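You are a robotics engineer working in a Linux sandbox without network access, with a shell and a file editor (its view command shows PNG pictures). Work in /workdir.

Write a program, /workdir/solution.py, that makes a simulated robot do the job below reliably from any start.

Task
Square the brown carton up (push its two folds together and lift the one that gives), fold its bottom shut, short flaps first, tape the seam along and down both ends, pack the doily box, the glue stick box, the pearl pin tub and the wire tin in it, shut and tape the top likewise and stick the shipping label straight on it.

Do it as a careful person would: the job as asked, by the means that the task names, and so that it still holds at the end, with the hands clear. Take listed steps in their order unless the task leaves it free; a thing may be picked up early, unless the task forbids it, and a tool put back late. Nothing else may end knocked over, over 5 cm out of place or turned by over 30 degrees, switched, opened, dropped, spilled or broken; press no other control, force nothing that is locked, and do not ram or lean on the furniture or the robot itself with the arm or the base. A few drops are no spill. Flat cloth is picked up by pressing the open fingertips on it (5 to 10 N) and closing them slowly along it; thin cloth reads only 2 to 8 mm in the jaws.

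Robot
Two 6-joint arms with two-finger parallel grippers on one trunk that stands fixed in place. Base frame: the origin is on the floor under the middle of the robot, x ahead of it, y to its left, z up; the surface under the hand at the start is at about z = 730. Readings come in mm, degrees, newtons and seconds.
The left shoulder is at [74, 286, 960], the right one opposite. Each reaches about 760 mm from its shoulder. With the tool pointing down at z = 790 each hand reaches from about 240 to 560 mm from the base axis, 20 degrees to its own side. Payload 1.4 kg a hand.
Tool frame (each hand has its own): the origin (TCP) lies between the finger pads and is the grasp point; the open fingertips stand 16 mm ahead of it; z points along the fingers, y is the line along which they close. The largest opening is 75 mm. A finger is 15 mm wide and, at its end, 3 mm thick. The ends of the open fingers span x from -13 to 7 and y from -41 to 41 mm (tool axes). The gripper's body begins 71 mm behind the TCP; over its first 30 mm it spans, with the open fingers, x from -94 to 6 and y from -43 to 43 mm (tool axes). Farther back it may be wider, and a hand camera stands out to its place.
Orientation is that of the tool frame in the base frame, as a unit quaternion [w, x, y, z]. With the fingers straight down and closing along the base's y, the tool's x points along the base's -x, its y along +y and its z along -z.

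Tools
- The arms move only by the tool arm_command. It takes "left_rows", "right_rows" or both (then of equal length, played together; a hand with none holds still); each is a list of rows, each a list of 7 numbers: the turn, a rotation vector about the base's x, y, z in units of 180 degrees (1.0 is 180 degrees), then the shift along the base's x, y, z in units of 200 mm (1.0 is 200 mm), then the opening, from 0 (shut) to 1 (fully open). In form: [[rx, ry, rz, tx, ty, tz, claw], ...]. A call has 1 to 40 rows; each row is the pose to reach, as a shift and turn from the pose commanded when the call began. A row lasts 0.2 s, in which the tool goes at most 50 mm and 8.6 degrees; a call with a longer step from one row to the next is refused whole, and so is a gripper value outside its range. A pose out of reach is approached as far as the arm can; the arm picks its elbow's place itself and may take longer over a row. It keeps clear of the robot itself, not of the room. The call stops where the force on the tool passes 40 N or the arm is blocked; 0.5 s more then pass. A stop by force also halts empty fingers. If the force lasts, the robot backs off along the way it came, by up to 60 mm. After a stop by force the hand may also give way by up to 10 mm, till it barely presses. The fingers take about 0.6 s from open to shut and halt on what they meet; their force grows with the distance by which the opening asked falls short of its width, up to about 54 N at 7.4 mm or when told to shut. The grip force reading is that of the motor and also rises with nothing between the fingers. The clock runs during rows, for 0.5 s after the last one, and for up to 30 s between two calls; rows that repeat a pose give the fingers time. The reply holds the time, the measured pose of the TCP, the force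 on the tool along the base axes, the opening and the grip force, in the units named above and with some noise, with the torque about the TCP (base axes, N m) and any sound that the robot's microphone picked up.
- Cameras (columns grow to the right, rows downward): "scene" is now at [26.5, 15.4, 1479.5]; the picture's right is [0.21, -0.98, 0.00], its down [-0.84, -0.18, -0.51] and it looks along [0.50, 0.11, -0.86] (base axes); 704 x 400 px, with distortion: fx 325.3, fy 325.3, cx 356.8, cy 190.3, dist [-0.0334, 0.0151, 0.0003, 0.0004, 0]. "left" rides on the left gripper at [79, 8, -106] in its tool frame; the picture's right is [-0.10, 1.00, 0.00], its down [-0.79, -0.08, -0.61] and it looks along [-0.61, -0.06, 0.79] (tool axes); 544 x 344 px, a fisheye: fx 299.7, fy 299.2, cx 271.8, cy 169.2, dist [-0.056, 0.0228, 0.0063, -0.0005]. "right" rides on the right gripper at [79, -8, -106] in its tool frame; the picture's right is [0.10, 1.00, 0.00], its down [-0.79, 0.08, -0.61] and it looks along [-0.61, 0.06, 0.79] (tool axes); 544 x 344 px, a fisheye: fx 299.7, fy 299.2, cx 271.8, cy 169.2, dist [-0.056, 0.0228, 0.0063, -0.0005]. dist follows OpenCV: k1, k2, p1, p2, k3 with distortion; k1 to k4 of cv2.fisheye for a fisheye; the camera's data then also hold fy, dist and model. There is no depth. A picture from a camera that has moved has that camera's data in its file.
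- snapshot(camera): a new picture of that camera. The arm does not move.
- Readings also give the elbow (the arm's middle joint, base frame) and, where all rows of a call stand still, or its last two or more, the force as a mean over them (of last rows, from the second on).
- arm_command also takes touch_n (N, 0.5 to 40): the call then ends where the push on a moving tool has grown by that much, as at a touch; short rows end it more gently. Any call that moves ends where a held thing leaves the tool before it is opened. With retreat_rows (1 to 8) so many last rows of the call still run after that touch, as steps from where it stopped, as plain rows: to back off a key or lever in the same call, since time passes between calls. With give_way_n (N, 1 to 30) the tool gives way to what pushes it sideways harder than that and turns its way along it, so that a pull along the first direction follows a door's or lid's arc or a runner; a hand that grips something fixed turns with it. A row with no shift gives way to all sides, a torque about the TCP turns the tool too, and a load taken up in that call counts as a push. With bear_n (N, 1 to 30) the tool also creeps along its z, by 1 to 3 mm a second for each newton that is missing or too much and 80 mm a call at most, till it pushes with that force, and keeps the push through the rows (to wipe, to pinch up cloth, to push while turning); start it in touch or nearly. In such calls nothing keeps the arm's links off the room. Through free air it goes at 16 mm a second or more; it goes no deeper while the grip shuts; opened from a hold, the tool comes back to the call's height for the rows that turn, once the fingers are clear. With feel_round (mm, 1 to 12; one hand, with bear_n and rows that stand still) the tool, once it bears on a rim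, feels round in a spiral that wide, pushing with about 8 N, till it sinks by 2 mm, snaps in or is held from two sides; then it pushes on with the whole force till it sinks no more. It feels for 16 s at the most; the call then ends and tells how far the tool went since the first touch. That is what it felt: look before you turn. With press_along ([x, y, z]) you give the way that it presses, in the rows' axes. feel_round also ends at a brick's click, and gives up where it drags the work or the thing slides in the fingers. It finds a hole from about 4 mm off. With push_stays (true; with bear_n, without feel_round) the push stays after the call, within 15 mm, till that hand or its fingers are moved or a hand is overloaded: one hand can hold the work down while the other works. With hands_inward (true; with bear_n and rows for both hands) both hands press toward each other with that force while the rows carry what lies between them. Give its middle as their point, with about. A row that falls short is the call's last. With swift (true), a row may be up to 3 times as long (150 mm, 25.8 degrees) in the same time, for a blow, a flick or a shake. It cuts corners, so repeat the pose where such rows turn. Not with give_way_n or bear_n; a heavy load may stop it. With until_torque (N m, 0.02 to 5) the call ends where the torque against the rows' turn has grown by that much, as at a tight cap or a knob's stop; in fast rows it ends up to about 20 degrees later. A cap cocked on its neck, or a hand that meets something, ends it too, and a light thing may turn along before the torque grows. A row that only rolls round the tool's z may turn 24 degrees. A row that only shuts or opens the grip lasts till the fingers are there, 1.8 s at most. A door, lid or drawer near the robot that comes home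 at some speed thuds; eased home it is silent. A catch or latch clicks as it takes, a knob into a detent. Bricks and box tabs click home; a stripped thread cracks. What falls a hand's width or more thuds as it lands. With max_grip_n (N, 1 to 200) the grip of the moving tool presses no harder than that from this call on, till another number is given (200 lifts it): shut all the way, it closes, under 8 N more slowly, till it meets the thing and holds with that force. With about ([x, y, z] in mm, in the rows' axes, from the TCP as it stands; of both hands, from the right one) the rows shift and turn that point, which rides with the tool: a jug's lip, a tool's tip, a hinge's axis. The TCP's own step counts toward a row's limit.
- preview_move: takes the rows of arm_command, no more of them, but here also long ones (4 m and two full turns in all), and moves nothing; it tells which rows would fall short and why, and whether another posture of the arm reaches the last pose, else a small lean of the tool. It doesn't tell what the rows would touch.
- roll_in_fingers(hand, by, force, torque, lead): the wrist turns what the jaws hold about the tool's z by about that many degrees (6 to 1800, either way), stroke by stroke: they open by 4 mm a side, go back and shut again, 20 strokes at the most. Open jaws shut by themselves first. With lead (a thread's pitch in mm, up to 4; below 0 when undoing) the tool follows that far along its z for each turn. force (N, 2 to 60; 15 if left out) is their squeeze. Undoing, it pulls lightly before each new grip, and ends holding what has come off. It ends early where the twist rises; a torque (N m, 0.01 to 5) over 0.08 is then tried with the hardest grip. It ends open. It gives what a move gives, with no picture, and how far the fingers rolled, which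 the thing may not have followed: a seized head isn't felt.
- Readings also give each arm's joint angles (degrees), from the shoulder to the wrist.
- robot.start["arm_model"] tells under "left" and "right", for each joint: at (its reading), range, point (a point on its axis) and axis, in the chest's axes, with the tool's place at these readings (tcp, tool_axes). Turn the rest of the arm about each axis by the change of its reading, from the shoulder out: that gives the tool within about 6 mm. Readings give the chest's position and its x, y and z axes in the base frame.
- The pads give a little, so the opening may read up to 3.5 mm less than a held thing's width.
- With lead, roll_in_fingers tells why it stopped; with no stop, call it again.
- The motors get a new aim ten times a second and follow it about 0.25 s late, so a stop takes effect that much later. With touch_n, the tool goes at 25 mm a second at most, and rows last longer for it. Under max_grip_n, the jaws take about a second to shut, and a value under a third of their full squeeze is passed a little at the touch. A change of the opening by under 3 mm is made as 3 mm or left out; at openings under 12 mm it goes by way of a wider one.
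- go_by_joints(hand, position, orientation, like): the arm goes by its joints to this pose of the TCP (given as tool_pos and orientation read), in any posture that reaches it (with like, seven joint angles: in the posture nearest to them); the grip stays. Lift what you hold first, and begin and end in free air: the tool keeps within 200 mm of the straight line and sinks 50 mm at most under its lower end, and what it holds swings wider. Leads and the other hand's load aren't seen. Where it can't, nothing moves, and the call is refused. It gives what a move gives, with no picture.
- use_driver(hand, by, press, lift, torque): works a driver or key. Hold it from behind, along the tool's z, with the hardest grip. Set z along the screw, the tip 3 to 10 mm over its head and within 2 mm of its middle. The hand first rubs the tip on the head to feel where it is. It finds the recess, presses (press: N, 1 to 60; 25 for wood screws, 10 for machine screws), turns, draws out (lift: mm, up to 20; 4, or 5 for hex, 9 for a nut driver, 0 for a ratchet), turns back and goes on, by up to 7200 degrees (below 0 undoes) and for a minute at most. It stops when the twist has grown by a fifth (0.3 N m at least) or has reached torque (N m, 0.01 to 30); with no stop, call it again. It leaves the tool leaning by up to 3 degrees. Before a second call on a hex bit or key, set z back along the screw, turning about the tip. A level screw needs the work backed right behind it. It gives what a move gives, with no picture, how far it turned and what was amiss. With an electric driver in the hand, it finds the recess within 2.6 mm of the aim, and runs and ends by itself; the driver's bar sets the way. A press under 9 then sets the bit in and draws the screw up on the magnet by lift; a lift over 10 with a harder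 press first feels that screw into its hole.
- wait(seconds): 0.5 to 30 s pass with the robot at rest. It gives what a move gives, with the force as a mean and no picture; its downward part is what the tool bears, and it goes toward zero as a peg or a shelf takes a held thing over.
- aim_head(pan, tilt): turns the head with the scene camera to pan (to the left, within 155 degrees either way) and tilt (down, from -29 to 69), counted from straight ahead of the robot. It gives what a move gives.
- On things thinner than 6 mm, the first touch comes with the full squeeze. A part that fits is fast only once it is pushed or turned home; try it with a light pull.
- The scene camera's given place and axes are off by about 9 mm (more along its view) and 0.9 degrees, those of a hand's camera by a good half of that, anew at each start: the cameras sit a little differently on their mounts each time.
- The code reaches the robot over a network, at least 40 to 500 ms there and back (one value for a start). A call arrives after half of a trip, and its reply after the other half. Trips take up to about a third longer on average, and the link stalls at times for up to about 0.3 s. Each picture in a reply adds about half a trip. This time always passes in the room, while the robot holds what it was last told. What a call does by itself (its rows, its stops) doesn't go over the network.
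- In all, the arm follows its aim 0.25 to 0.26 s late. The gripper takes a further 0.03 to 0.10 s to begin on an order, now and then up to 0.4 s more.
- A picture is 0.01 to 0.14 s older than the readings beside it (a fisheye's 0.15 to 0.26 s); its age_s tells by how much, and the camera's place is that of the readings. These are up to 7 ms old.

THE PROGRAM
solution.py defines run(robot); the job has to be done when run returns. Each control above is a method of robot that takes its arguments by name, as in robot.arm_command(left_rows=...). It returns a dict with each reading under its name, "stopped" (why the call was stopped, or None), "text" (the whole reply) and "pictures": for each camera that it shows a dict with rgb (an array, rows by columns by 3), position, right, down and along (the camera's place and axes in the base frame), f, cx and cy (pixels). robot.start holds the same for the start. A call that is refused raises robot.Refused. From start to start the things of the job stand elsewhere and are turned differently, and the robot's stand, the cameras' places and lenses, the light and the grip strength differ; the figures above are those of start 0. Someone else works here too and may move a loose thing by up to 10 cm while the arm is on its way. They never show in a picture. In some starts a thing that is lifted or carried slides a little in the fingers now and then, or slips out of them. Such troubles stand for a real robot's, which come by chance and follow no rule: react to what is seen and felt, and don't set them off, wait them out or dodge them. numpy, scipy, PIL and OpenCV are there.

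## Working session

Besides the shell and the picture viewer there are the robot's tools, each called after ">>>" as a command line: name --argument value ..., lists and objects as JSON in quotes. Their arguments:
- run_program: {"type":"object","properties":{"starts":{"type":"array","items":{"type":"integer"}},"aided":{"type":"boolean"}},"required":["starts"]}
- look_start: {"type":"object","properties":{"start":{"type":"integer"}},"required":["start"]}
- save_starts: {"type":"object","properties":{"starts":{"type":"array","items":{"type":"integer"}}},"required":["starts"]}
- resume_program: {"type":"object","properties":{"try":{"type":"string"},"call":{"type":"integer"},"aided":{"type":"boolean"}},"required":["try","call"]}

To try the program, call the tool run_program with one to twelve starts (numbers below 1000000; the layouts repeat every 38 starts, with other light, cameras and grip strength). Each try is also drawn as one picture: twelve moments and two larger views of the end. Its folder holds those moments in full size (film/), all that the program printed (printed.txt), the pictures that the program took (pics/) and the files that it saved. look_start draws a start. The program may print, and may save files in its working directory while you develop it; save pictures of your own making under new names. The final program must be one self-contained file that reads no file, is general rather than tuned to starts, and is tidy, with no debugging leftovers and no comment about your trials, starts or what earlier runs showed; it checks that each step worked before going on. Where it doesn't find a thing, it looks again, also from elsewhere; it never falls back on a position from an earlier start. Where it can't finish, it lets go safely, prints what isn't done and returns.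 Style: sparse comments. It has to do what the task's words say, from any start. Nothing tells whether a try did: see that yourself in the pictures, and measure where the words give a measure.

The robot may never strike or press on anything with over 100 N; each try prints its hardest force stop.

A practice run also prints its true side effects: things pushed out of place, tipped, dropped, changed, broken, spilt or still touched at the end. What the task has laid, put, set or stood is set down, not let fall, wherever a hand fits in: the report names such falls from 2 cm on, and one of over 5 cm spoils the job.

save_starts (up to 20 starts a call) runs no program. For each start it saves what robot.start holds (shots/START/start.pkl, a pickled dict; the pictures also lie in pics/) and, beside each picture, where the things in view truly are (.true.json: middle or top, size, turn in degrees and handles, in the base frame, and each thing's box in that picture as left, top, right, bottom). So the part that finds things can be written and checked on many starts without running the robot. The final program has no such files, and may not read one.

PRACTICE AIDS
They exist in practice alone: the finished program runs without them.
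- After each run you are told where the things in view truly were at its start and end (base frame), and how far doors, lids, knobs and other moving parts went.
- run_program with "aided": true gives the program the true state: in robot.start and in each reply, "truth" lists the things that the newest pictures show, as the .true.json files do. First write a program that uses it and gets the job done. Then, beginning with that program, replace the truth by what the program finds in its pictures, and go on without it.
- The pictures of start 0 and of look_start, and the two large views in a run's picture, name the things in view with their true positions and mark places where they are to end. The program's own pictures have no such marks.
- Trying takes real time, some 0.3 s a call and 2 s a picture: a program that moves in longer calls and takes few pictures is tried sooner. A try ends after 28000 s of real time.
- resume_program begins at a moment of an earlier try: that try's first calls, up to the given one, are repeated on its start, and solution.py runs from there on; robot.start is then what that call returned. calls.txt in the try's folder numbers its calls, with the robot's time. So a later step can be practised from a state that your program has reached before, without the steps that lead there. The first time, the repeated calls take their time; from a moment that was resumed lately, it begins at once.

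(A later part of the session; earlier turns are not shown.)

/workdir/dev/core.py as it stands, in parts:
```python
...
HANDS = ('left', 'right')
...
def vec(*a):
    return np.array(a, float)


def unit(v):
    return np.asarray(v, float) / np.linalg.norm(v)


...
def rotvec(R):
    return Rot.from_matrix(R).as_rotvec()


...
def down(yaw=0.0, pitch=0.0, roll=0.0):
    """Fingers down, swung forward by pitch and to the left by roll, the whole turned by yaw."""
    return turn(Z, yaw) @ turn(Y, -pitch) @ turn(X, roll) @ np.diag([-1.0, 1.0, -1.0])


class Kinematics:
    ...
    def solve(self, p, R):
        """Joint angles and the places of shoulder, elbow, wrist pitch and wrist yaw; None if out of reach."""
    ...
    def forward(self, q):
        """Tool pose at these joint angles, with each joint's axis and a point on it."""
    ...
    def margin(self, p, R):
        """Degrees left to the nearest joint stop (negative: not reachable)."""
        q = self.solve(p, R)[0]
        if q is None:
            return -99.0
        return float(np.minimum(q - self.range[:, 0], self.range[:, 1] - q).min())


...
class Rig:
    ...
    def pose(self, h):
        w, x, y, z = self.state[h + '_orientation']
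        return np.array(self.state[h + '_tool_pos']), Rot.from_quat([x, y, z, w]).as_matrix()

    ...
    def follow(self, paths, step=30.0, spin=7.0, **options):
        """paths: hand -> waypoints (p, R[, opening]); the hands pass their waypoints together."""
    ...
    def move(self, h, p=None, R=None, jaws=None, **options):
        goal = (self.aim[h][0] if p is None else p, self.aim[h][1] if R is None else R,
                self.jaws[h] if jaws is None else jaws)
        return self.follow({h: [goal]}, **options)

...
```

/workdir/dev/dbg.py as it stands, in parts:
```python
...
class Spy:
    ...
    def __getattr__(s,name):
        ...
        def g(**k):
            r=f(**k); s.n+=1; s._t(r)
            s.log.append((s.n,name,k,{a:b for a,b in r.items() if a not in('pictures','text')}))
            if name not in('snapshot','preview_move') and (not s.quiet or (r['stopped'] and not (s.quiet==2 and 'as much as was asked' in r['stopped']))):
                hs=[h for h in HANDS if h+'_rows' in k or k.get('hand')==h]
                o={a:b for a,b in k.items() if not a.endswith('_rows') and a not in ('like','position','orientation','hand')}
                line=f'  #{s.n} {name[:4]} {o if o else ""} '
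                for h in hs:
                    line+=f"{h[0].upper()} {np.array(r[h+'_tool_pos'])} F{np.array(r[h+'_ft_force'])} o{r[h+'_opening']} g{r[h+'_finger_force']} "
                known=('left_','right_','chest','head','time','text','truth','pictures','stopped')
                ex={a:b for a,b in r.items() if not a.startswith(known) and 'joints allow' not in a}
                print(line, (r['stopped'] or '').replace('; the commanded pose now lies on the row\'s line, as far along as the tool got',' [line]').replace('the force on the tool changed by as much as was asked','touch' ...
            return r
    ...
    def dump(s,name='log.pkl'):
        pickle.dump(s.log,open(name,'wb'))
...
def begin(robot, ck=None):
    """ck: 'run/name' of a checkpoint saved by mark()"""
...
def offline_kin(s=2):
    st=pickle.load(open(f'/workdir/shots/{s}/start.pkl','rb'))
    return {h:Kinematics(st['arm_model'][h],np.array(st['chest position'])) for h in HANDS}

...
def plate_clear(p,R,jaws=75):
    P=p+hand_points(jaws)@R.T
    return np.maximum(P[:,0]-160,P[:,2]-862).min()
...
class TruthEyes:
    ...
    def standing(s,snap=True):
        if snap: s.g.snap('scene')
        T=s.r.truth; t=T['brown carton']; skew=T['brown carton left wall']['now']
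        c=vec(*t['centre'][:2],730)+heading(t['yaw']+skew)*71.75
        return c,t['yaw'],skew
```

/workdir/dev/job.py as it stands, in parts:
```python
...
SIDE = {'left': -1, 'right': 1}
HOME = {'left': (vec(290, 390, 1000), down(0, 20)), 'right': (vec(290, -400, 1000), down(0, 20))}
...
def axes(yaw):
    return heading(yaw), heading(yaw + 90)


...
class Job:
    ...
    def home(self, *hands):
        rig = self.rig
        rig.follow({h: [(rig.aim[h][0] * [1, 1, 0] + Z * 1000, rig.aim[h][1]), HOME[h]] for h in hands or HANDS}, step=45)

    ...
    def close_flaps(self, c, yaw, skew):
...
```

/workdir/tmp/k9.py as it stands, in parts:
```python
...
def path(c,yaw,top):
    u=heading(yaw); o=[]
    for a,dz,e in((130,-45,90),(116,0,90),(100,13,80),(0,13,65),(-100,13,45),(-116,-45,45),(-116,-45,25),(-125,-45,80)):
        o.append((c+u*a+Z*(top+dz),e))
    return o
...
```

>>> resume_program --try "runs/031_start2" --call 30 --aided true

```text
start 2: the program ran to its end; ended at 114 s after 63 calls; force stops 0; side effects: none; picture: runs/035_start2/film.png
truly, at the start (base frame, mm): brown carton middle [386.0, 0.0, 732.0], turned -88.0 degrees; doily box middle [496.0, 194.0, 746.0], turned -64.0 degrees; brown carton inside top [347.0, -1.0, 803.0], turned -88.0 degrees; glue stick box middle [346.0, 247.0, 741.0], turned -36.0 degrees; pearl pin tub middle [630.0, -142.0, 747.0], turned 127.0 degrees; wire tin middle [788.0, -315.0, 743.0], turned 159.0 degrees; shipping label middle [539.0, 330.0, 805.0], turned -91.0 degrees; doily ruffle middle [202.0, 558.0, 769.0], turned -16.0 degrees; doily ruffle middle [285.0, 574.0, 769.0], turned 31.0 degrees; doily ruffle middle [186.0, 643.0, 769.0], turned -157.0 degrees; doily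 ruffle middle [268.0, 659.0, 769.0], turned -110.0 degrees; ribbon bow middle [390.0, 595.0, 762.0], turned 101.0 degrees; teal tape gun middle [497.0, -400.0, 759.0], turned 16.0 degrees; pick board middle [277.0, 617.0, 743.0], turned -79.0 degrees; doily ruffle middle [351.0, 675.0, 769.0], turned -63.0 degrees; brown carton right bottom flap middle [315.0, -173.0, 734.0], turned to -0.0 degrees (shut 90.0, open 0.0)
truly, at the end (base frame, mm): brown carton middle [306.0, -27.0, 846.0], turned -85.0 degrees; doily box middle [496.0, 194.0, 746.0], turned -64.0 degrees; brown carton inside top [378.0, -22.0, 886.0], turned -85.0 degrees; glue stick box middle [346.0, 247.0, 741.0], turned -36.0 degrees; pearl pin tub middle [630.0, -142.0, 747.0], turned 127.0 degrees; wire tin middle [788.0, -315.0, 743.0], turned 159.0 degrees; shipping label middle [539.0, 330.0, 805.0], turned -91.0 degrees; brown carton right bottom flap middle [386.0, -130.0, 924.0], turned to 5.8 degrees (shut 90.0, open 0.0); brown carton left bottom flap middle [370.0, 63.0, 923.0], turned to 10.4 degrees (shut 90.0, open 0.0); brown carton front bottom flap middle [306.0, -27.0, 928.0], turned to 0.1 degrees (shut 90.0, open 0.0); brown carton back bottom flap middle [449.0, -36.0, 928.0], turned to 0.5 degrees (shut 90.0, open 0.0); brown carton right wall middle [386.0, -133.0, 846.0], turned to 81.5 degrees (shut 90.0, open 0.0); brown carton left wall middle [370.0, 70.0, 846.0], turned to 81.5 degrees (shut 90.0, open 0.0); brown carton back wall middle [450.0, -36.0, 846.0], turned to 98.5 degrees (shut 90.0, open 0.0); brown carton right top flap middle [386.0, -133.0, 769.0], turned to -0.0 degrees (shut 90.0, open 0.0); brown carton front top flap middle [307.0, -27.0, 765.0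], turned to 0.4 degrees (shut 90.0, open 0.0)
truly, parts that move: brown carton right bottom flap turns from 90 (shut) to 0 (open) degrees: -0 at the start, -0.7 to 27 on the way, 5.8 at the end; brown carton right wall turns from 90 (shut) to 0 (open) degrees: 79.1 at the start, 78.3 to 90 on the way, 81.5 at the end; brown carton left bottom flap turns from 90 (shut) to 0 (open) degrees: 0 at the start, -4 to 23.3 on the way, 10.4 at the end; brown carton front bottom flap turns from 90 (shut) to 0 (open) degrees: 0.1 at the start, 0.1 to 0.1 on the way, 0.1 at the end; brown carton left wall turns from 90 (shut) to 0 (open) degrees: 79.1 at the start, 78.3 to 90 on the way, 81.5 at the end; brown carton back bottom flap turns from 90 (shut) to 0 (open) degrees: 1.2 at the start, 0.5 to 1.2 on the way, 0.5 at the end; brown carton back wall turns from 90 (shut) to 0 (open) degrees: 100.9 at the start, 90 to 101.7 on the way, 98.5 at the end; brown carton left top flap turns from 90 (shut) to 0 (open) degrees: 0 at the start, 0 to 0 on the way, 0 at the end
 848] y-84 t90 lbf=-2 lw=84 rbf=8
(20, 11, 6, array([-0.4, -3.9,  0.7]), array([-3. ,  3.9,  0.2]))   T c[302, -39, 847] y-84 t90 lw=90 rbf=10
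(30, 16, 7, array([-1.2, -5. ,  1.6]), array([-1.1,  3.5,  2.5]))   T c[302, -38, 848] y-84 t90 lw=90 rbf=13
(40, 19, 8, array([ 0.1, -5.2,  2.3]), array([-1. ,  4. ,  2.7]))   T c[302, -38, 849] y-84 t90 lw=90 rbf=14
(50, 19, 8, array([ 0. , -5.4,  2.2]), array([-1. ,  2.8,  2.3]))   T c[302, -38, 849] y-84 t90 lw=90 rbf=14
(60, 19, 8, array([ 0.2, -4.2,  1. ]), array([-1.5,  3.4,  1.7]))   T c[302, -38, 849] y-84 t90 lw=90 rbf=14
(70, 19, 8, array([-0.6, -5.2,  1.6]), array([0. , 3.2, 2. ]))   T c[302, -37, 849] y-84 t90 lw=90 rbf=14
(50, 19, 8, array([ 1. , -4.2,  1.1]), array([-0.9,  4.8,  1.9]))   T c[302, -37, 849] y-84 t90 lw=90 rbf=14
(30, 28, 8, array([ 0.8, -5.3,  2.2]), array([-0.5,  2.4,  2.4]))   T c[302, -37, 849] y-84 t90 lw=90 rbf=27
(10, 18, 6, array([ 1.3, -0.3,  2.2]), array([1.5, 0.2, 3. ]))   T c[302, -36, 846] y-84 t90 lbf=-2 lw=86 rbf=22
(-22, -6, 3, array([1.5, 2.5, 1.1]), array([ 1.4, -0.7,  1.3]))   T c[301, -36, 846] y-84 t90 lbf=-3 lw=80 rbf=11
(0, -12, 1, array([-1.1,  5.6,  0.9]), array([ 0.9, -1.2,  1. ]))   T c[304, -15, 847] y-84 t90 lbf=10 lw=79
(10, -4, 6, array([2. , 0.1, 2.3]), array([-0.7, -2.3, -0.3]))   T c[304, -27, 846] y-84 t90 lbf=11 lw=84
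(20, 4, 10, array([-1.3,  5. ,  0.6]), array([ 1.5, -2.2,  3.6]))   T c[303, -38, 846] y-82 t90 lbf=11 lw=87 rbf=3
(30, 9, 11, array([-2.4,  6.6,  1.1]), array([ 1.4, -3.7,  2.7]))   T c[303, -39, 847] y-82 t90 lbf=15 lw=87 rbf=3
(40, 16, 11, array([-1. ,  6.2,  0.5]), array([ 1.8, -2.7,  3.1]))   T c[303, -39, 847] y-82 t90 lbf=22 lw=87 rbf=4
(50, 16, 11, array([-1.4,  6.1,  0.4]), array([-0.1, -3.2,  4.4]))   T c[303, -39, 847] y-82 t90 lbf=22 lw=87 rbf=4
(60, 16, 12, array([-1.9,  5.7,  0.3]), array([ 0.4, -2.7,  4. ]))   T c[303, -39, 847] y-82 t90 lbf=22 lw=87 rbf=4
(70, 16, 12, array([-1.7,  5.1,  0.2]), array([ 1. , -2.4,  3.8]))   T c[303, -39, 847] y-82 t90 lbf=22 lw=87 rbf=4
(50, 16, 12, array([-1.7,  5.3,  0.1]), array([ 0.7, -4.1,  3.6]))   T c[303, -39, 847] y-82 t90 lbf=22 lw=87 rbf=4
(30, 18, 12, array([-2.1,  5.9,  0.5]), array([ 1.3, -3.4,  3.5]))   T c[303, -40, 847] y-82 t90 lbf=23 lw=87 rbf=4
(10, 15, 13, array([0.4, 1.8, 1. ]), array([-0.5, -6.5,  1.3]))   T c[307, -37, 847] y-85 t90 lbf=23 lw=86 rbf=4
(-22, -5, 7, array([ 0.8, -0.2,  0.8]), array([-1.1, -1.5, -0.3]))   T c[307, -24, 847] y-86 t90 lbf=13 lw=82 rbf=2
```

```bash
cd /workdir; cat > solution.py <<'E'
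import sys; sys.path.insert(0,'/workdir/dev')
from dbg import *
from job import *
def run(robot):
    robot,g,ex=begin(robot,'031/stood'); robot.quiet=True
    e=TruthEyes(g); j=Job(g,e)
    rng=np.random.default_rng(0); data=[]
    first=True
    for k in range(36):
        x=rng.uniform(330,430); y=rng.uniform(-80,40)
        G={}
        for h in HANDS:
            while True:
                s=SIDE[h]
                R=down(rng.uniform(-20,30)+s*rng.choice([0,0,90]),rng.uniform(15,45),s*rng.uniform(-10,25))
                p=vec(x+rng.uniform(-50,50),y-s*170,1010+rng.uniform(0,40))
                if min(g.kin[h].margin(p+Y*s*d,R) for d in (0,100,170))>3: break
            G[h]=(p,R,rng.choice([0,44,75]))
        why=g.follow({h:[G[h]] for h in HANDS},step=48,spin=8.4)
        rows={h+'_rows':[[0,0,0,0,SIDE[h]*5*i/200,0,G[h][2]/75] for i in range(1,35)] for h in HANDS}
        r=robot.preview_move(**rows)
        if k<3: print(r['text'][:900]); print([a for a in r if a!='text'])
        data.append((G,r['text'],{h:g.pose(h) for h in HANDS}))
    pickle.dump(data,open('prev.pkl','wb'))
    g.follow({h:[(G[h][0]+Y*SIDE[h]*160,G[h][1])] for h in HANDS})
    print(g.state['text'][:1500])
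E
```

```text
(no output)
```

>>> resume_program --try "runs/031_start2" --call 30 --aided true

```text
start 2: the program ran to its end; ended at 149 s after 73 calls; force stops 0; side effects: none; picture: runs/036_start2/film.png
truly, at the start (base frame, mm): brown carton middle [386.0, 0.0, 732.0], turned -88.0 degrees; doily box middle [496.0, 194.0, 746.0], turned -64.0 degrees; brown carton inside top [347.0, -1.0, 803.0], turned -88.0 degrees; glue stick box middle [346.0, 247.0, 741.0], turned -36.0 degrees; pearl pin tub middle [630.0, -142.0, 747.0], turned 127.0 degrees; wire tin middle [788.0, -315.0, 743.0], turned 159.0 degrees; shipping label middle [539.0, 330.0, 805.0], turned -91.0 degrees; doily ruffle middle [202.0, 558.0, 769.0], turned -16.0 degrees; doily ruffle middle [285.0, 574.0, 769.0], turned 31.0 degrees; doily ruffle middle [186.0, 643.0, 769.0], turned -157.0 degrees; doily ruffle middle [268.0, 659.0, 769.0], turned -110.0 degrees; ribbon bow middle [390.0, 595.0, 762.0], turned 101.0 degrees; teal tape gun middle [497.0, -400.0, 759.0], turned 16.0 degrees; pick board middle [277.0, 617.0, 743.0], turned -79.0 degrees; doily ruffle middle [351.0, 675.0, 769.0], turned -63.0 degrees; brown carton right bottom flap middle [315.0, -173.0, 734.0], turned to -0.0 degrees (shut 90.0, open 0.0)
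truly, at the end (base frame, mm): brown carton middle [302.0, -20.0, 846.0], turned -84.0 degrees; doily box middle [496.0, 194.0, 746.0], turned -64.0 degrees; brown carton inside top [373.0, -13.0, 886.0], turned -84.0 degrees; glue stick box middle [346.0, 247.0, 741.0], turned -36.0 degrees; pearl pin tub middle [630.0, -142.0, 747.0], turned 127.0 degrees; wire tin middle [788.0, -315.0, 743.0], turned 159.0 degrees; shipping label middle [539.0, 330.0, 805.0], turned -91.0 degrees; brown carton back bottom flap middle [445.0, -32.0, 928.0], turned to 1.2 degrees (shut 90.0, open 0.0); brown carton left bottom flap middle [363.0, 75.0, 924.0], turned to 0.0 degrees (shut 90.0, open 0.0); brown carton front bottom flap middle [302.0, -20.0, 928.0], turned to 0.1 degrees (shut 90.0, open 0.0); brown carton right bottom flap middle [384.0, -127.0, 924.0], turned to -0.0 degrees (shut 90.0, open 0.0); brown carton back wall middle [445.0, -32.0, 846.0], turned to 100.9 degrees (shut 90.0, open 0.0); brown carton left wall middle [363.0, 75.0, 846.0], turned to 79.1 degrees (shut 90.0, open 0.0); brown carton right wall middle [384.0, -127.0, 846.0], turned to 79.1 degrees (shut 90.0, open 0.0); brown carton back top flap middle [445.0, -32.0, 765.0], turned to 0.3 degrees (shut 90.0, open 0.0); brown carton right top flap middle [384.0, -127.0, 769.0], turned to -0.0 degrees (shut 90.0, open 0.0)
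truly, parts that move: brown carton right bottom flap turns from 90 (shut) to 0 (open) degrees: -0 at the start, -0 to -0 on the way, -0 at the end; brown carton right wall turns from 90 (shut) to 0 (open) degrees: 79.1 at the start, 79.1 to 79.1 on the way, 79.1 at the end; brown carton left bottom flap turns from 90 (shut) to 0 (open) degrees: 0 at the start, 0 to 0 on the way, 0 at the end; brown carton back bottom flap turns from 90 (shut) to 0 (open) degrees: 1.2 at the start, 1.2 to 1.2 on the way, 1.2 at the end; brown carton front bottom flap turns from 90 (shut) to 0 (open) degrees: 0.1 at the start, 0.1 to 0.1 on the way, 0.1 at the end; brown carton left wall turns from 90 (shut) to 0 (open) degrees: 79.1 at the start, 79.1 to 79.1 on the way, 79.1 at the end; brown carton back wall turns from 90 (shut) to 0 (open) degrees: 100.9 at the start, 100.9 to 100.9 on the way, 100.9 at the end; brown carton right top flap turns from 90 (shut) to 0 (open) degrees: -0 at the start, -0 to -0 on the way, -0 at the end
every row is in reach
['stopped', 'every row is in reach', 'truth', 'pictures']
every row is in reach
['stopped', 'every row is in reach', 'truth', 'pictures']
every row is in reach
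['stopped', 'every row is in reach', 'truth', 'pictures']
  #103 arm_  L [ 428.7  104.5 1020.8] F[1.7 0.9 0.3] o44.1 g0.0 R [ 378.5  -40.1 1019.7] F[ 2.1 -0.1  1. ] o74.7 g0.1  stopped in row 6 (left hand): the arm was blocked (hand on the other arm); the commanded pose is now the measured one {'left hand out of reach, approached as far as the arm can': 'row 6 (row 6: the arm would meet the other arm; short by 10.0 mm and 0.0 degrees)', 'right hand out of reach, approached as far as the arm can': 'row 6 (row 6: the arm would meet the other arm; short by 10.0 mm and 0.0 degrees)', 'stops so far': 1}
time: 148.9
left_tool_pos: [428.7, 104.5, 1020.8]
left_orientation: [0.116, 0.552, 0.826, -0.002]
left_ft_force: [1.7, 0.9, 0.3]
left_moment: [-0.13, 0.02, -0.03]
left_opening: 44.1
left_finger_force: 0.0
left_joint angles: [31.2, 30.9, 0.0, 55.3, 80.6, 89.1, -36.3]
left_elbow: [192.9, 219.9, 1187.1]
left hand out of reach, approached as far as the arm can: row 6 (row 6: the arm would meet the other arm; short by 10.0 mm and 0.0 degrees)
right_tool_pos: [378.5, -40.1, 1019.7]
right_orientation: [0.325, 0.069, 0.942, 0.054]
right_ft_force: [2.1, -0.1, 1.0]
right_moment: [0.14, 0.0, -0.05]
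right_opening: 74.7
right_finger_force: 0.1
right_joint angles: [44.2, 8.3, 0.0, 91.3, 48.6, 113.0, 45.9]
right_elbow: [102.1, -260.0, 1221.0]
right hand out of reach, approached as far as the arm can: row 6 (row 6: the arm would meet the other arm; short by 10.0 mm and 0.0 degrees)
left joints allow a turn about the tool's z of: [80.0, -160.0]
right joints allow a turn about the tool's z of: [70.0, -170.0]
chest position: [0.1, -0.1, 960.2]
chest axes: [[1.0, 0.0, 0.0], [0.0, 1.0, 0.0], [0.0, 0.0, 1.0]]
head pan, tilt: [5.5, 56.8]
stops so far: 1
stopped in row 6 (left hand): the arm was blocked (hand on the other arm); the commanded pose is now the measured one
```

```bash
cd /workdir; python3 - <<'E'
import pickle
d=pickle.load(open('runs/036_start2/prev.pkl','rb'))
for G,t,p in d:
    if 'every row' not in t: print(t[:300])
print(len(d))
E
python3 dev/montage.py 036 /film/11* -s 2 -c 1
```

```text
left hand would fall short: row 26 (row 26: the arm would meet the other arm; short by 5.0 mm and 0.0 degrees; another posture of the arm reaches the last pose)
left hand would fall short: row 30 (row 30: the arm would meet the other arm; short by 3.0 mm and 0.0 degrees; another posture of the arm reaches the last pose)
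left hand would fall short: row 27 (row 27: the arm would meet the other arm; short by 5.0 mm and 0.0 degrees; another posture of the arm reaches the last pose)
left hand would fall short: row 29 (row 29: the arm would meet the other arm; short by 5.0 mm and 0.0 degrees; another posture of the arm reaches the last pose)
right hand would fall short: row 28 (row 28: the arm would meet the other arm; short by 5.0 mm and 0.0 degrees; another posture of the arm reaches the last pose)
left hand would fall short: row 31 (row 31: the arm would meet the other arm; short by 5.0 mm and 0.0 degrees; another posture of the arm reaches the last pose)
left hand would fall short: row 23 (row 23: the arm would meet the other arm; short by 4.0 mm and 0.0 degrees; another posture of the arm reaches the last pose)
right hand would fall short: row 30 (row 30: the arm would meet the other arm; short by 6.0 mm and 0.0 degrees; another posture of the arm reaches the last pose)
36
/workdir/runs/036_start2 1 (800, 1280, 3)
```

View /workdir/tmp/a.png

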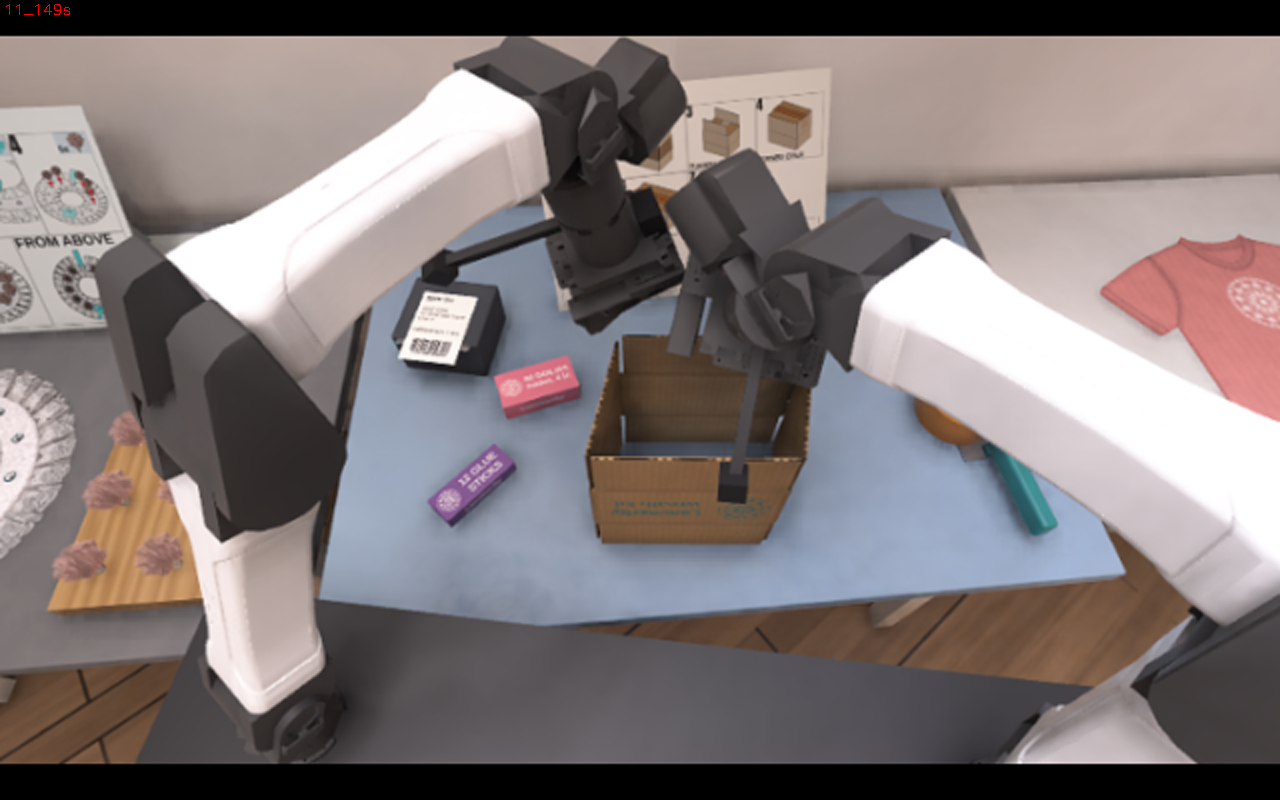

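```bash
cd /workdir; cat > solution.py <<'E'
import sys; sys.path.insert(0,'/workdir/dev')
from dbg import *
from job import *
def run(robot):
    robot,g,ex=begin(robot,'031/stood'); robot.quiet=True
    e=TruthEyes(g); j=Job(g,e)
    rng=np.random.default_rng(0); data=[]
    def rand(s): return down(rng.uniform(-30,40)+s*rng.choice([0,0,45,90]),rng.uniform(5,55),s*rng.uniform(-20,35))
    for k in range(24):
        o=HANDS[k//12]; h=HANDS[1-k//12]
        if k==12: j.home('left')
        while True:
            R=rand(SIDE[o]); p=vec(rng.uniform(330,440),rng.uniform(-60,60),1020)
            if g.kin[o].margin(p,R)>5: break
        jo=rng.choice([0,44,75])
        g.follow({o:[(p,R,jo)]},step=48,spin=8.4)
        for m in range(16):
            while True:
                Rh=rand(SIDE[h]); q=p+vec(rng.uniform(-110,110),SIDE[o]*rng.uniform(260,290),rng.uniform(-70,70))
                if min(g.kin[h].margin(q+Y*SIDE[h]*d,Rh) for d in (0,100,200,270))>3: break
            p0,R0=g.aim[h]
            rows=[[*map(float,rotvec(Rh@R0.T)/math.pi),*map(float,(q+Y*SIDE[h]*7*i-p0)/200),0] for i in range(39)]
            r=robot.preview_move(**{h+'_rows':rows})
            data.append((o,p,R,jo,h,q,Rh,r['text']))
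    pickle.dump(data,open('prev.pkl','wb'))
E
```

```text
(no output)
```

>>> resume_program --try "runs/031_start2" --call 30 --aided true

```text
start 2: the program ran to its end; ended at 176 s after 409 calls; force stops 0; side effects: none; picture: runs/037_start2/film.png
truly, at the start (base frame, mm): brown carton middle [386.0, 0.0, 732.0], turned -88.0 degrees; doily box middle [496.0, 194.0, 746.0], turned -64.0 degrees; brown carton inside top [347.0, -1.0, 803.0], turned -88.0 degrees; glue stick box middle [346.0, 247.0, 741.0], turned -36.0 degrees; pearl pin tub middle [630.0, -142.0, 747.0], turned 127.0 degrees; wire tin middle [788.0, -315.0, 743.0], turned 159.0 degrees; shipping label middle [539.0, 330.0, 805.0], turned -91.0 degrees; doily ruffle middle [202.0, 558.0, 769.0], turned -16.0 degrees; doily ruffle middle [285.0, 574.0, 769.0], turned 31.0 degrees; doily ruffle middle [186.0, 643.0, 769.0], turned -157.0 degrees; doily ruffle middle [268.0, 659.0, 769.0], turned -110.0 degrees; ribbon bow middle [390.0, 595.0, 762.0], turned 101.0 degrees; teal tape gun middle [497.0, -400.0, 759.0], turned 16.0 degrees; pick board middle [277.0, 617.0, 743.0], turned -79.0 degrees; doily ruffle middle [351.0, 675.0, 769.0], turned -63.0 degrees; brown carton right bottom flap middle [315.0, -173.0, 734.0], turned to -0.0 degrees (shut 90.0, open 0.0)
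truly, at the end (base frame, mm): brown carton middle [302.0, -20.0, 846.0], turned -84.0 degrees; doily box middle [496.0, 194.0, 746.0], turned -64.0 degrees; brown carton inside top [373.0, -13.0, 886.0], turned -84.0 degrees; glue stick box middle [346.0, 247.0, 741.0], turned -36.0 degrees; pearl pin tub middle [630.0, -142.0, 747.0], turned 127.0 degrees; wire tin middle [788.0, -315.0, 743.0], turned 159.0 degrees; shipping label middle [539.0, 330.0, 805.0], turned -91.0 degrees; brown carton left bottom flap middle [363.0, 75.0, 924.0], turned to 0.0 degrees (shut 90.0, open 0.0); brown carton back bottom flap middle [445.0, -32.0, 928.0], turned to 1.2 degrees (shut 90.0, open 0.0); brown carton front bottom flap middle [302.0, -20.0, 928.0], turned to 0.1 degrees (shut 90.0, open 0.0); brown carton left wall middle [363.0, 75.0, 846.0], turned to 79.1 degrees (shut 90.0, open 0.0); brown carton back wall middle [445.0, -32.0, 846.0], turned to 100.9 degrees (shut 90.0, open 0.0); brown carton right bottom flap middle [384.0, -127.0, 924.0], turned to -0.0 degrees (shut 90.0, open 0.0); brown carton right wall middle [384.0, -127.0, 846.0], turned to 79.1 degrees (shut 90.0, open 0.0); brown carton left top flap middle [363.0, 75.0, 769.0], turned to 0.0 degrees (shut 90.0, open 0.0); brown carton back top flap middle [445.0, -32.0, 765.0], turned to 0.3 degrees (shut 90.0, open 0.0)
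truly, parts that move: brown carton right bottom flap turns from 90 (shut) to 0 (open) degrees: -0 at the start, -0 to -0 on the way, -0 at the end; brown carton right wall turns from 90 (shut) to 0 (open) degrees: 79.1 at the start, 79.1 to 79.1 on the way, 79.1 at the end; brown carton left bottom flap turns from 90 (shut) to 0 (open) degrees: 0 at the start, 0 to 0 on the way, 0 at the end; brown carton back bottom flap turns from 90 (shut) to 0 (open) degrees: 1.2 at the start, 1.2 to 1.2 on the way, 1.2 at the end; brown carton front bottom flap turns from 90 (shut) to 0 (open) degrees: 0.1 at the start, 0.1 to 0.1 on the way, 0.1 at the end; brown carton back wall turns from 90 (shut) to 0 (open) degrees: 100.9 at the start, 100.9 to 100.9 on the way, 100.9 at the end; brown carton left wall turns from 90 (shut) to 0 (open) degrees: 79.1 at the start, 79.1 to 79.1 on the way, 79.1 at the end; brown carton left top flap turns from 90 (shut) to 0 (open) degrees: 0 at the start, 0 to 0 on the way, 0 at the end
```

```bash
cd /workdir; cat > tmp/fitarm.py <<'E'
import sys; sys.path.insert(0,'/workdir/dev')
from dbg import *
from scipy.optimize import least_squares
K=offline_kin(); print(K['left'].wrist,K['left'].link,K['left'].range)
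D=pickle.load(open('runs/037_start2/prev.pkl','rb'))
S=[]
for o,p,R,jo,h,q,Rh,t in D:
    m=re.search(r'row (\d+): the arm would meet the other',t)
    if m and int(m[1])>1: S.append((o,p,R,jo,h,q+Y*SIDE*0 if 0 else q+Y*(1 if h=='right' else -1)*7*(int(m[1])-1.5),Rh))
print(len(S))
def frames(h,p,R):
    q,P=K[h].solve(p,R); _,_,ax,_=K[h].forward(q)
    s,el,j4,w=P; d=unit(w-j4); n=ax[1]; a5=np.cross(d,n)
    return p,R,el,j4,w,d,a5,n*K[h].sign
F=[(frames(o,p,R),jo,frames(h,q,Rh)) for o,p,R,jo,h,q,Rh in S]
def spheres(f,jaws,x):
    p,R,el,j4,w,d,a5,n=f
    L=lambda a,b,k: [a+(b-a)*t for t in np.linspace(0,1,k)]
    o=[]
    o+=[(c,x[0]) for c in L(w+a5*x[1]+d*x[2],w+d*x[2],3)]
    o+=[(c,x[3]) for c in L(j4,el,6)]
    o+=[(j4+n*s*x[4]+a5*x[5],x[6]) for s in(-1,1)]
    o+=[(c,x[7]) for c in L(w,p+R@vec(-44,0,-100),4)]
    o+=[(p+R@vec(a,s*x[8],x[9]),x[10]) for a in np.linspace(x[11],x[12],4) for s in(-1,0,1)]
    o+=[(c,x[13]) for s in(-1,1) for c in L(p+R@vec(0,s*(jaws/2+2),8),p+R@vec(-15,s*(jaws/2+12),-45),3)+[p+R@vec(-50,s*(jaws/2+12),-40),p+R@vec(-84,s*(jaws/2+12),-50)]]
    o+=[(p+R@vec(79,0,-119),x[14]),(p+R@vec(40,0,-117),10),(p+R@vec(x[15],0,-100),x[16])]
    return np.array([a for a,b in o]),np.array([b for a,b in o])
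def res(x,who=False):
    r=[];W=[]
    for a,jo,b in F:
        A,ra=spheres(a,jo,x);B,rb=spheres(b,0,x)
        d=np.linalg.norm(A[:,None]-B,axis=2)-ra[:,None]-rb
        r.append(d.min()); W+=np.unravel_index(d.argmin(),d.shape)
    return (np.array(r),W) if who else np.r_[r,(x-x0)*0.15]
x0=vec(38,70,0,36,15,0,38,34,30,-70,18,-82,-6,12,24,-85,22)
r=least_squares(res,x0,loss='soft_l1',f_scale=4,diff_step=None); print(r.x)
e,W=res(r.x,True); print(np.percentile(e,[1,5,25,50,75,95,99]), np.bincount(W))
E
python3 tmp/fitarm.py
```

```text
[ -44.     0.  -166.3] 73.9484251661399 [[-148.  173.]
 [ -88.  118.]
 [   2.  175.]
 [ -88.   88.]
 [   2.  178.]
 [-118.  118.]]
233
[  34.5   62.8   11.3   41.9   -0.     0.5   55.5   -4.2   88.6  -71.9  -57.6 -102.5   -9.8    6.9    9.9  -76.6  -29.3]
[-11.4  -8.4  -3.6   0.    3.5  11.3  27.3] [224  43  24   0   0   0   0   0   0  39   0   0   0   0   0   0   0   0   0   0   0   0   0   0   0   0   0   6   6   8  10  34   6   5   4   5  47   3   2]
```

```bash
cd /workdir; sed -i 's/(x-x0)\*0.15/(x-x0)*0.6/; s/r=least_squares(res,x0,loss=.soft_l1.,f_scale=4,diff_step=None)/r=least_squares(res,x0,diff_step=None)/' tmp/fitarm.py; python3 tmp/fitarm.py
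```

```text
[ -44.     0.  -166.3] 73.9484251661399 [[-148.  173.]
 [ -88.  118.]
 [   2.  175.]
 [ -88.   88.]
 [   2.  178.]
 [-118.  118.]]
233
[ 33.3  67.9   5.6  36.   12.1   3.6  43.3  12.8  40.2 -69.3   3.9 -85.3  -5.3   6.    9.9 -88.7   7. ]
[-9.3 -6.6 -3.2 -0.1  2.1  7.4 11.3] [177  39  16   0   0   0   0   0   0   0  29   0   0   1   3  22   8  20   4   2   8   7   1   5   2   1   5   8   4   4  13  21   5   5   3   9  25   3   8   8]
```

```bash
cd /workdir; cat >> dev/dbg.py <<'E'

def arm_spheres(kin,p,R,jaws):
    q,P=kin.solve(p,R)
    if q is None: return None
    _,_,ax,_=kin.forward(q); s,el,j4,w=P; d=unit(w-j4); n=ax[1]; a5=np.cross(d,n)
    L=lambda a,b,k: [a+(b-a)*t for t in np.linspace(0,1,k)]
    o=[(c,33.3) for c in L(w+a5*68+d*5.6,w+d*5.6,3)]+[(c,36) for c in L(j4,el,6)]+[(j4+n*s*12+a5*3.6,43.3) for s in(-1,1)]
    o+=[(c,24) for c in L(w,p+R@vec(-44,0,-100),4)]+[(p+R@vec(a,s*40,-69),5) for a in np.linspace(-87,-3,4) for s in(-1,0,1)]
    o+=[(c,6) for s in(-1,1) for c in L(p+R@vec(0,s*(jaws/2+2),8),p+R@vec(-15,s*(jaws/2+12),-45),3)+[p+R@vec(-50,s*(jaws/2+12),-40),p+R@vec(-84,s*(jaws/2+12),-50)]]
    o+=[(p+R@vec(79,0,-119),16),(p+R@vec(40,0,-117),10),(p+R@vec(-88,0,-100),10)]
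    return np.array([a for a,b in o]),np.array([b for a,b in o])
def arm_gap(K,left,right):
    A=arm_spheres(K['left'],*left);B=arm_spheres(K['right'],*right)
    if A is None or B is None: return -99
    return (np.linalg.norm(A[0][:,None]-B[0],axis=2)-A[1][:,None]-B[1]).min()
class DryRig(Rig):
    """Checks commanded poses without a robot."""
    def __init__(s,start=2,verbose=True):
        from job import HOME
        s.kin=offline_kin(start); s.aim=dict(HOME); s.jaws={h:75. for h in HANDS}; s.verbose=verbose; s.worst=[99,999,999]; s.state={}; s.robot=None
    def pose(s,h): return s.aim[h]
    def force(s,h): return Z*0
    def opening(s,h): return s.jaws[h]
    def snap(s,c): pass
    def wait(s,t): pass
    def swing(s,h,p,R): return s.play({h:[(p,R,s.jaws[h])]})
    def play(s,tracks,**o):
        m={h:99 for h in tracks}; gap=999; pl=999
        for i in range(len(next(iter(tracks.values())))):
            for h,t in tracks.items():
                s.aim[h],s.jaws[h]=t[i][:2],t[i][2]; m[h]=min(m[h],s.kin[h].margin(*t[i][:2])); pl=min(pl,plate_clear(*t[i]))
            gap=min(gap,arm_gap(s.kin,*[(*s.aim[h],s.jaws[h]) for h in HANDS]))
        s.worst=[min(s.worst[0],*m.values()),min(s.worst[1],gap),min(s.worst[2],pl)]
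        if s.verbose and (s.verbose>1 or min(m.values())<8 or gap<15 or pl<15):
            import inspect
            f=[x for x in inspect.stack() if x.filename.endswith(('job.py','solution.py')) or 'tmp/' in x.filename]
            print('  ',' < '.join(f'{x.function}:{x.lineno}' for x in f[:2]),{h[0]:round(v) for h,v in m.items()},'gap',round(gap),'plate',round(pl))
class NoEyes:
    def note(s,t): pass
E
python3 - <<'E'
s=open('/workdir/dev/dbg.py').read()
s=s.replace("and (not s.quiet or (r['stopped']","and (not s.quiet or any('out of reach' in a for a in r) or (r['stopped']")
open('/workdir/dev/dbg.py','w').write(s)
E
cat > tmp/d1.py <<'E'
import sys; sys.path.insert(0,'/workdir/dev')
from dbg import *
from job import *
g=DryRig(verbose=2); j=Job(g,NoEyes())
j.close_flaps(vec(373,-26,730),-84,79)
E
python3 tmp/d1.py
```

```text
   arrive:166 < close_flaps:173 {'l': 19, 'r': 26} gap 54 plate 131
   close_flaps:175 < <module>:5 {'r': 44} gap 54 plate 131
   fold:130 < close_flaps:176 {'l': 35, 'r': 44} gap 7 plate 131
   fold:130 < close_flaps:176 {'l': 37, 'r': 48} gap 19 plate 131
   fold:130 < close_flaps:176 {'l': 43, 'r': 45} gap 36 plate 65
   withdraw:170 < close_flaps:178 {'l': 23, 'r': 46} gap 19 plate 69
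   arrive:166 < close_flaps:179 {'l': 22} gap 36 plate 182
   close_flaps:180 < <module>:5 {'l': 39} gap 77 plate 230
   close_flaps:181 < <module>:5 {'r': 47} gap 77 plate 131
   fold:130 < close_flaps:182 {'r': 42, 'l': 39} gap 21 plate 140
   fold:130 < close_flaps:182 {'r': 43, 'l': 41} gap 29 plate 139
   fold:130 < close_flaps:182 {'r': 47, 'l': 38} gap 39 plate 69
   withdraw:170 < close_flaps:183 {'r': 29, 'l': 39} gap 29 plate 73
   arrive:166 < close_flaps:186 {'r': 34} gap 68 plate 90
   fold:130 < close_flaps:187 {'r': 44, 'l': 34} gap 69 plate 97
   fold:130 < close_flaps:187 {'r': 43, 'l': 34} gap 76 plate 91
   fold:130 < close_flaps:187 {'r': 42, 'l': 35} gap 77 plate 51
   close_flaps:188 < <module>:5 {'l': 40} gap 80 plate 228
   fold:130 < close_flaps:189 {'l': 35} gap 44 plate 151
   fold:130 < close_flaps:189 {'l': 32} gap 51 plate 160
   fold:130 < close_flaps:189 {'l': 37} gap 41 plate 154
   close_flaps:190 < <module>:5 {'r': 46} gap 52 plate 78
```

```bash
cd /workdir; cat runs/034_start2/calls.txt | sed -n 28,52p | cut -c1-260
```

```text
28 64.9 s arm_command
29 68.5 s arm_command
30 68.6 s snapshot
31 68.8 s snapshot
32 72.3 s arm_command
33 73.7 s arm_command
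34 76.1 s arm_command
35 76.2 s snapshot
36 77.3 s arm_command
37 77.4 s snapshot
38 80.7 s arm_command
39 80.8 s snapshot
40 83.2 s arm_command
41 87.0 s arm_command
42 88.5 s arm_command
43 89.9 s arm_command
44 92.1 s arm_command
45 92.2 s snapshot
46 93.3 s arm_command
47 93.4 s snapshot
48 96.0 s arm_command
49 96.2 s snapshot
50 98.2 s arm_command
51 98.4 s snapshot
52 100.5 s arm_command
```

```bash
cd /workdir; cat > solution.py <<'E'
import sys; sys.path.insert(0,'/workdir/dev')
from dbg import *
from job import *
def run(robot):
    robot,g,ex=begin(robot); robot.quiet=2
    e=TruthEyes(g); j=Job(g,e)
    g.jaws['left']=0
    c,yaw,skew=e.standing(); u,v=axes(yaw); print(c,yaw,skew,g.pose('right')[0],g.pose('left')[0],g.jaws); e.note('')
    p,R=g.pose('right'); p0=g.pose('left')[0]
    for a in (0,15,25,35,45,55,65,75):
        g.move('right',p-u*a,R,44,step=8)
        g.snap('scene'); g.snap('right')
        e.note((a,round(np.dot(g.pose('right')[0]-p,-u)),round(np.dot(g.pose('left')[0]-p0,-u)),g.force('right'),g.force('left')))
E
```

```text
(no output)
```

>>> resume_program --try "runs/034_start2" --call 43 --aided true

```text
start 2: the program ran to its end; ended at 102 s after 25 calls; force stops 0; side effects: kit carton back bottom is still touched; kit carton right bottom is still touched; picture: runs/038_start2/film.png
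truly, at the start (base frame, mm): brown carton middle [386.0, 0.0, 732.0], turned -88.0 degrees; doily box middle [496.0, 194.0, 746.0], turned -64.0 degrees; brown carton inside top [347.0, -1.0, 803.0], turned -88.0 degrees; glue stick box middle [346.0, 247.0, 741.0], turned -36.0 degrees; pearl pin tub middle [630.0, -142.0, 747.0], turned 127.0 degrees; wire tin middle [788.0, -315.0, 743.0], turned 159.0 degrees; shipping label middle [539.0, 330.0, 805.0], turned -91.0 degrees; doily ruffle middle [202.0, 558.0, 769.0], turned -16.0 degrees; doily ruffle middle [285.0, 574.0, 769.0], turned 31.0 degrees; doily ruffle middle [186.0, 643.0, 769.0], turned -157.0 degrees; doily ruffle middle [268.0, 659.0, 769.0], turned -110.0 degrees; ribbon bow middle [390.0, 595.0, 762.0], turned 101.0 degrees; teal tape gun middle [497.0, -400.0, 759.0], turned 16.0 degrees; pick board middle [277.0, 617.0, 743.0], turned -79.0 degrees; doily ruffle middle [351.0, 675.0, 769.0], turned -63.0 degrees; brown carton right bottom flap middle [315.0, -173.0, 734.0], turned to -0.0 degrees (shut 90.0, open 0.0)
truly, at the end (base frame, mm): brown carton middle [295.0, -20.0, 847.0], turned -85.0 degrees; doily box middle [496.0, 194.0, 746.0], turned -64.0 degrees; brown carton inside top [366.0, -14.0, 886.0], turned -85.0 degrees; glue stick box middle [346.0, 247.0, 741.0], turned -36.0 degrees; pearl pin tub middle [630.0, -142.0, 747.0], turned 127.0 degrees; wire tin middle [788.0, -315.0, 743.0], turned 159.0 degrees; shipping label middle [539.0, 330.0, 805.0], turned -91.0 degrees; brown carton right bottom flap middle [374.0, -112.0, 923.0], turned to 14.0 degrees (shut 90.0, open 0.0); brown carton back bottom flap middle [437.0, -18.0, 928.0], turned to 1.9 degrees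 (shut 90.0, open 0.0); brown carton left bottom flap middle [359.0, 49.0, 899.0], turned to 72.2 degrees (shut 90.0, open 0.0); brown carton right wall middle [375.0, -120.0, 846.0], turned to 86.0 degrees (shut 90.0, open 0.0); brown carton front bottom flap middle [292.0, -20.0, 928.0], turned to -4.0 degrees (shut 90.0, open 0.0); brown carton back wall middle [438.0, -18.0, 846.0], turned to 94.0 degrees (shut 90.0, open 0.0); brown carton left wall middle [359.0, 83.0, 847.0], turned to 86.0 degrees (shut 90.0, open 0.0); brown carton right top flap middle [374.0, -120.0, 769.0], turned to -0.0 degrees (shut 90.0, open 0.0); brown carton front top flap middle [295.0, -20.0, 765.0], turned to 0.9 degrees (shut 90.0, open 0.0)
truly, parts that move: brown carton right bottom flap turns from 90 (shut) to 0 (open) degrees: -0 at the start, -0 to 14 on the way, 14 at the end; brown carton right wall turns from 90 (shut) to 0 (open) degrees: 79.1 at the start, 79 to 88.8 on the way, 86 at the end; brown carton left bottom flap turns from 90 (shut) to 0 (open) degrees: 0 at the start, 0 to 139.9 on the way, 72.2 at the end; brown carton front bottom flap turns from 90 (shut) to 0 (open) degrees: 0.1 at the start, -4 to 0.1 on the way, -4 at the end; brown carton left wall turns from 90 (shut) to 0 (open) degrees: 79.1 at the start, 79 to 88.8 on the way, 86 at the end; brown carton back bottom flap turns from 90 (shut) to 0 (open) degrees: 1.2 at the start, 1.2 to 2.4 on the way, 1.9 at the end; brown carton back wall turns from 90 (shut) to 0 (open) degrees: 100.9 at the start, 91.2 to 101 on the way, 94 at the end; brown carton right top flap turns from 90 (shut) to 0 (open) degrees: -0 at the start, -0 to -0 on the way, -0 at the end
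[370.5 -28.6 730. ] -83.0 88.1 [ 367.4 -126.2  934. ] [438.6  42.3 938.3] {'left': 0, 'right': 44.5}
   T c[299, -35, 846] y-83 t90 bbf=2 lbf=72 lw=88
(0, 0, 0, array([-0.8, -0.4, -0.7]), array([0.3, 0. , 0.2]))   T c[299, -35, 846] y-83 t90 bbf=2 lbf=72 lw=88
(15, 15, 0, array([-1.9, -1.8, -0.4]), array([ 0.8, -0.3,  0.8]))   T c[299, -35, 846] y-83 t90 bbf=2 lbf=72 lw=88
(25, 23, 0, array([-1. , -1.6, -0.4]), array([ 0.7,  0.4, -0.5]))   T c[298, -33, 846] y-83 t90 bbf=2 lbf=72 lw=87
(35, 29, 1, array([-1.8, -2.8,  0.7]), array([0.2, 0.1, 0. ]))   T c[298, -31, 847] y-83 t90 bbf=2 lbf=72 lw=87 rbf=5
(45, 34, 1, array([ 0.4, -3.8, -0.4]), array([0.9, 1.9, 0.2]))   T c[297, -27, 847] y-84 t90 bbf=2 lbf=72 lw=87 rbf=7
(55, 39, 2, array([-0.1, -6.2, -1.9]), array([-0.1,  3.3,  1.3]))   T c[296, -25, 847] y-85 t90 bbf=2 fbf=-2 lbf=72 lw=86 rbf=10
(65, 43, 2, array([-0.1, -7.8, -1.3]), array([0.6, 5. , 1.2]))   T c[296, -22, 847] y-85 t90 bbf=2 fbf=-4 lbf=72 lw=86 rbf=13
(75, 46, 3, array([ 1. , -9.8, -1.8]), array([1.2, 6.1, 2.2]))   T c[295, -20, 847] y-85 t90 bbf=2 fbf=-4 lbf=72 lw=86 rbf=14
```

```bash
cd /workdir; ls runs/038_start2/pics | grep png | tr '\n' ' '; python3 - <<'E'
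import cv2,glob
fs=sorted(glob.glob('/workdir/runs/038_start2/pics/*_right.png'))[-1],sorted(glob.glob('/workdir/runs/038_start2/pics/*_scene.png'))[-1]
a=cv2.resize(cv2.imread(fs[0]),None,fx=1.6,fy=1.6,interpolation=cv2.INTER_CUBIC)
b=cv2.resize(cv2.imread(fs[1])[110:293,300:510],(630,550),interpolation=cv2.INTER_CUBIC)
cv2.imwrite('/workdir/tmp/a.png',cv2.hconcat([a,b]))
E
```

```text
061_scene.png 063_scene.png 064_right.png 066_scene.png 067_right.png 069_scene.png 070_right.png 072_scene.png 073_right.png 075_scene.png 076_right.png 078_scene.png 079_right.png 081_scene.png 082_right.png 084_scene.png 085_right.png 
```

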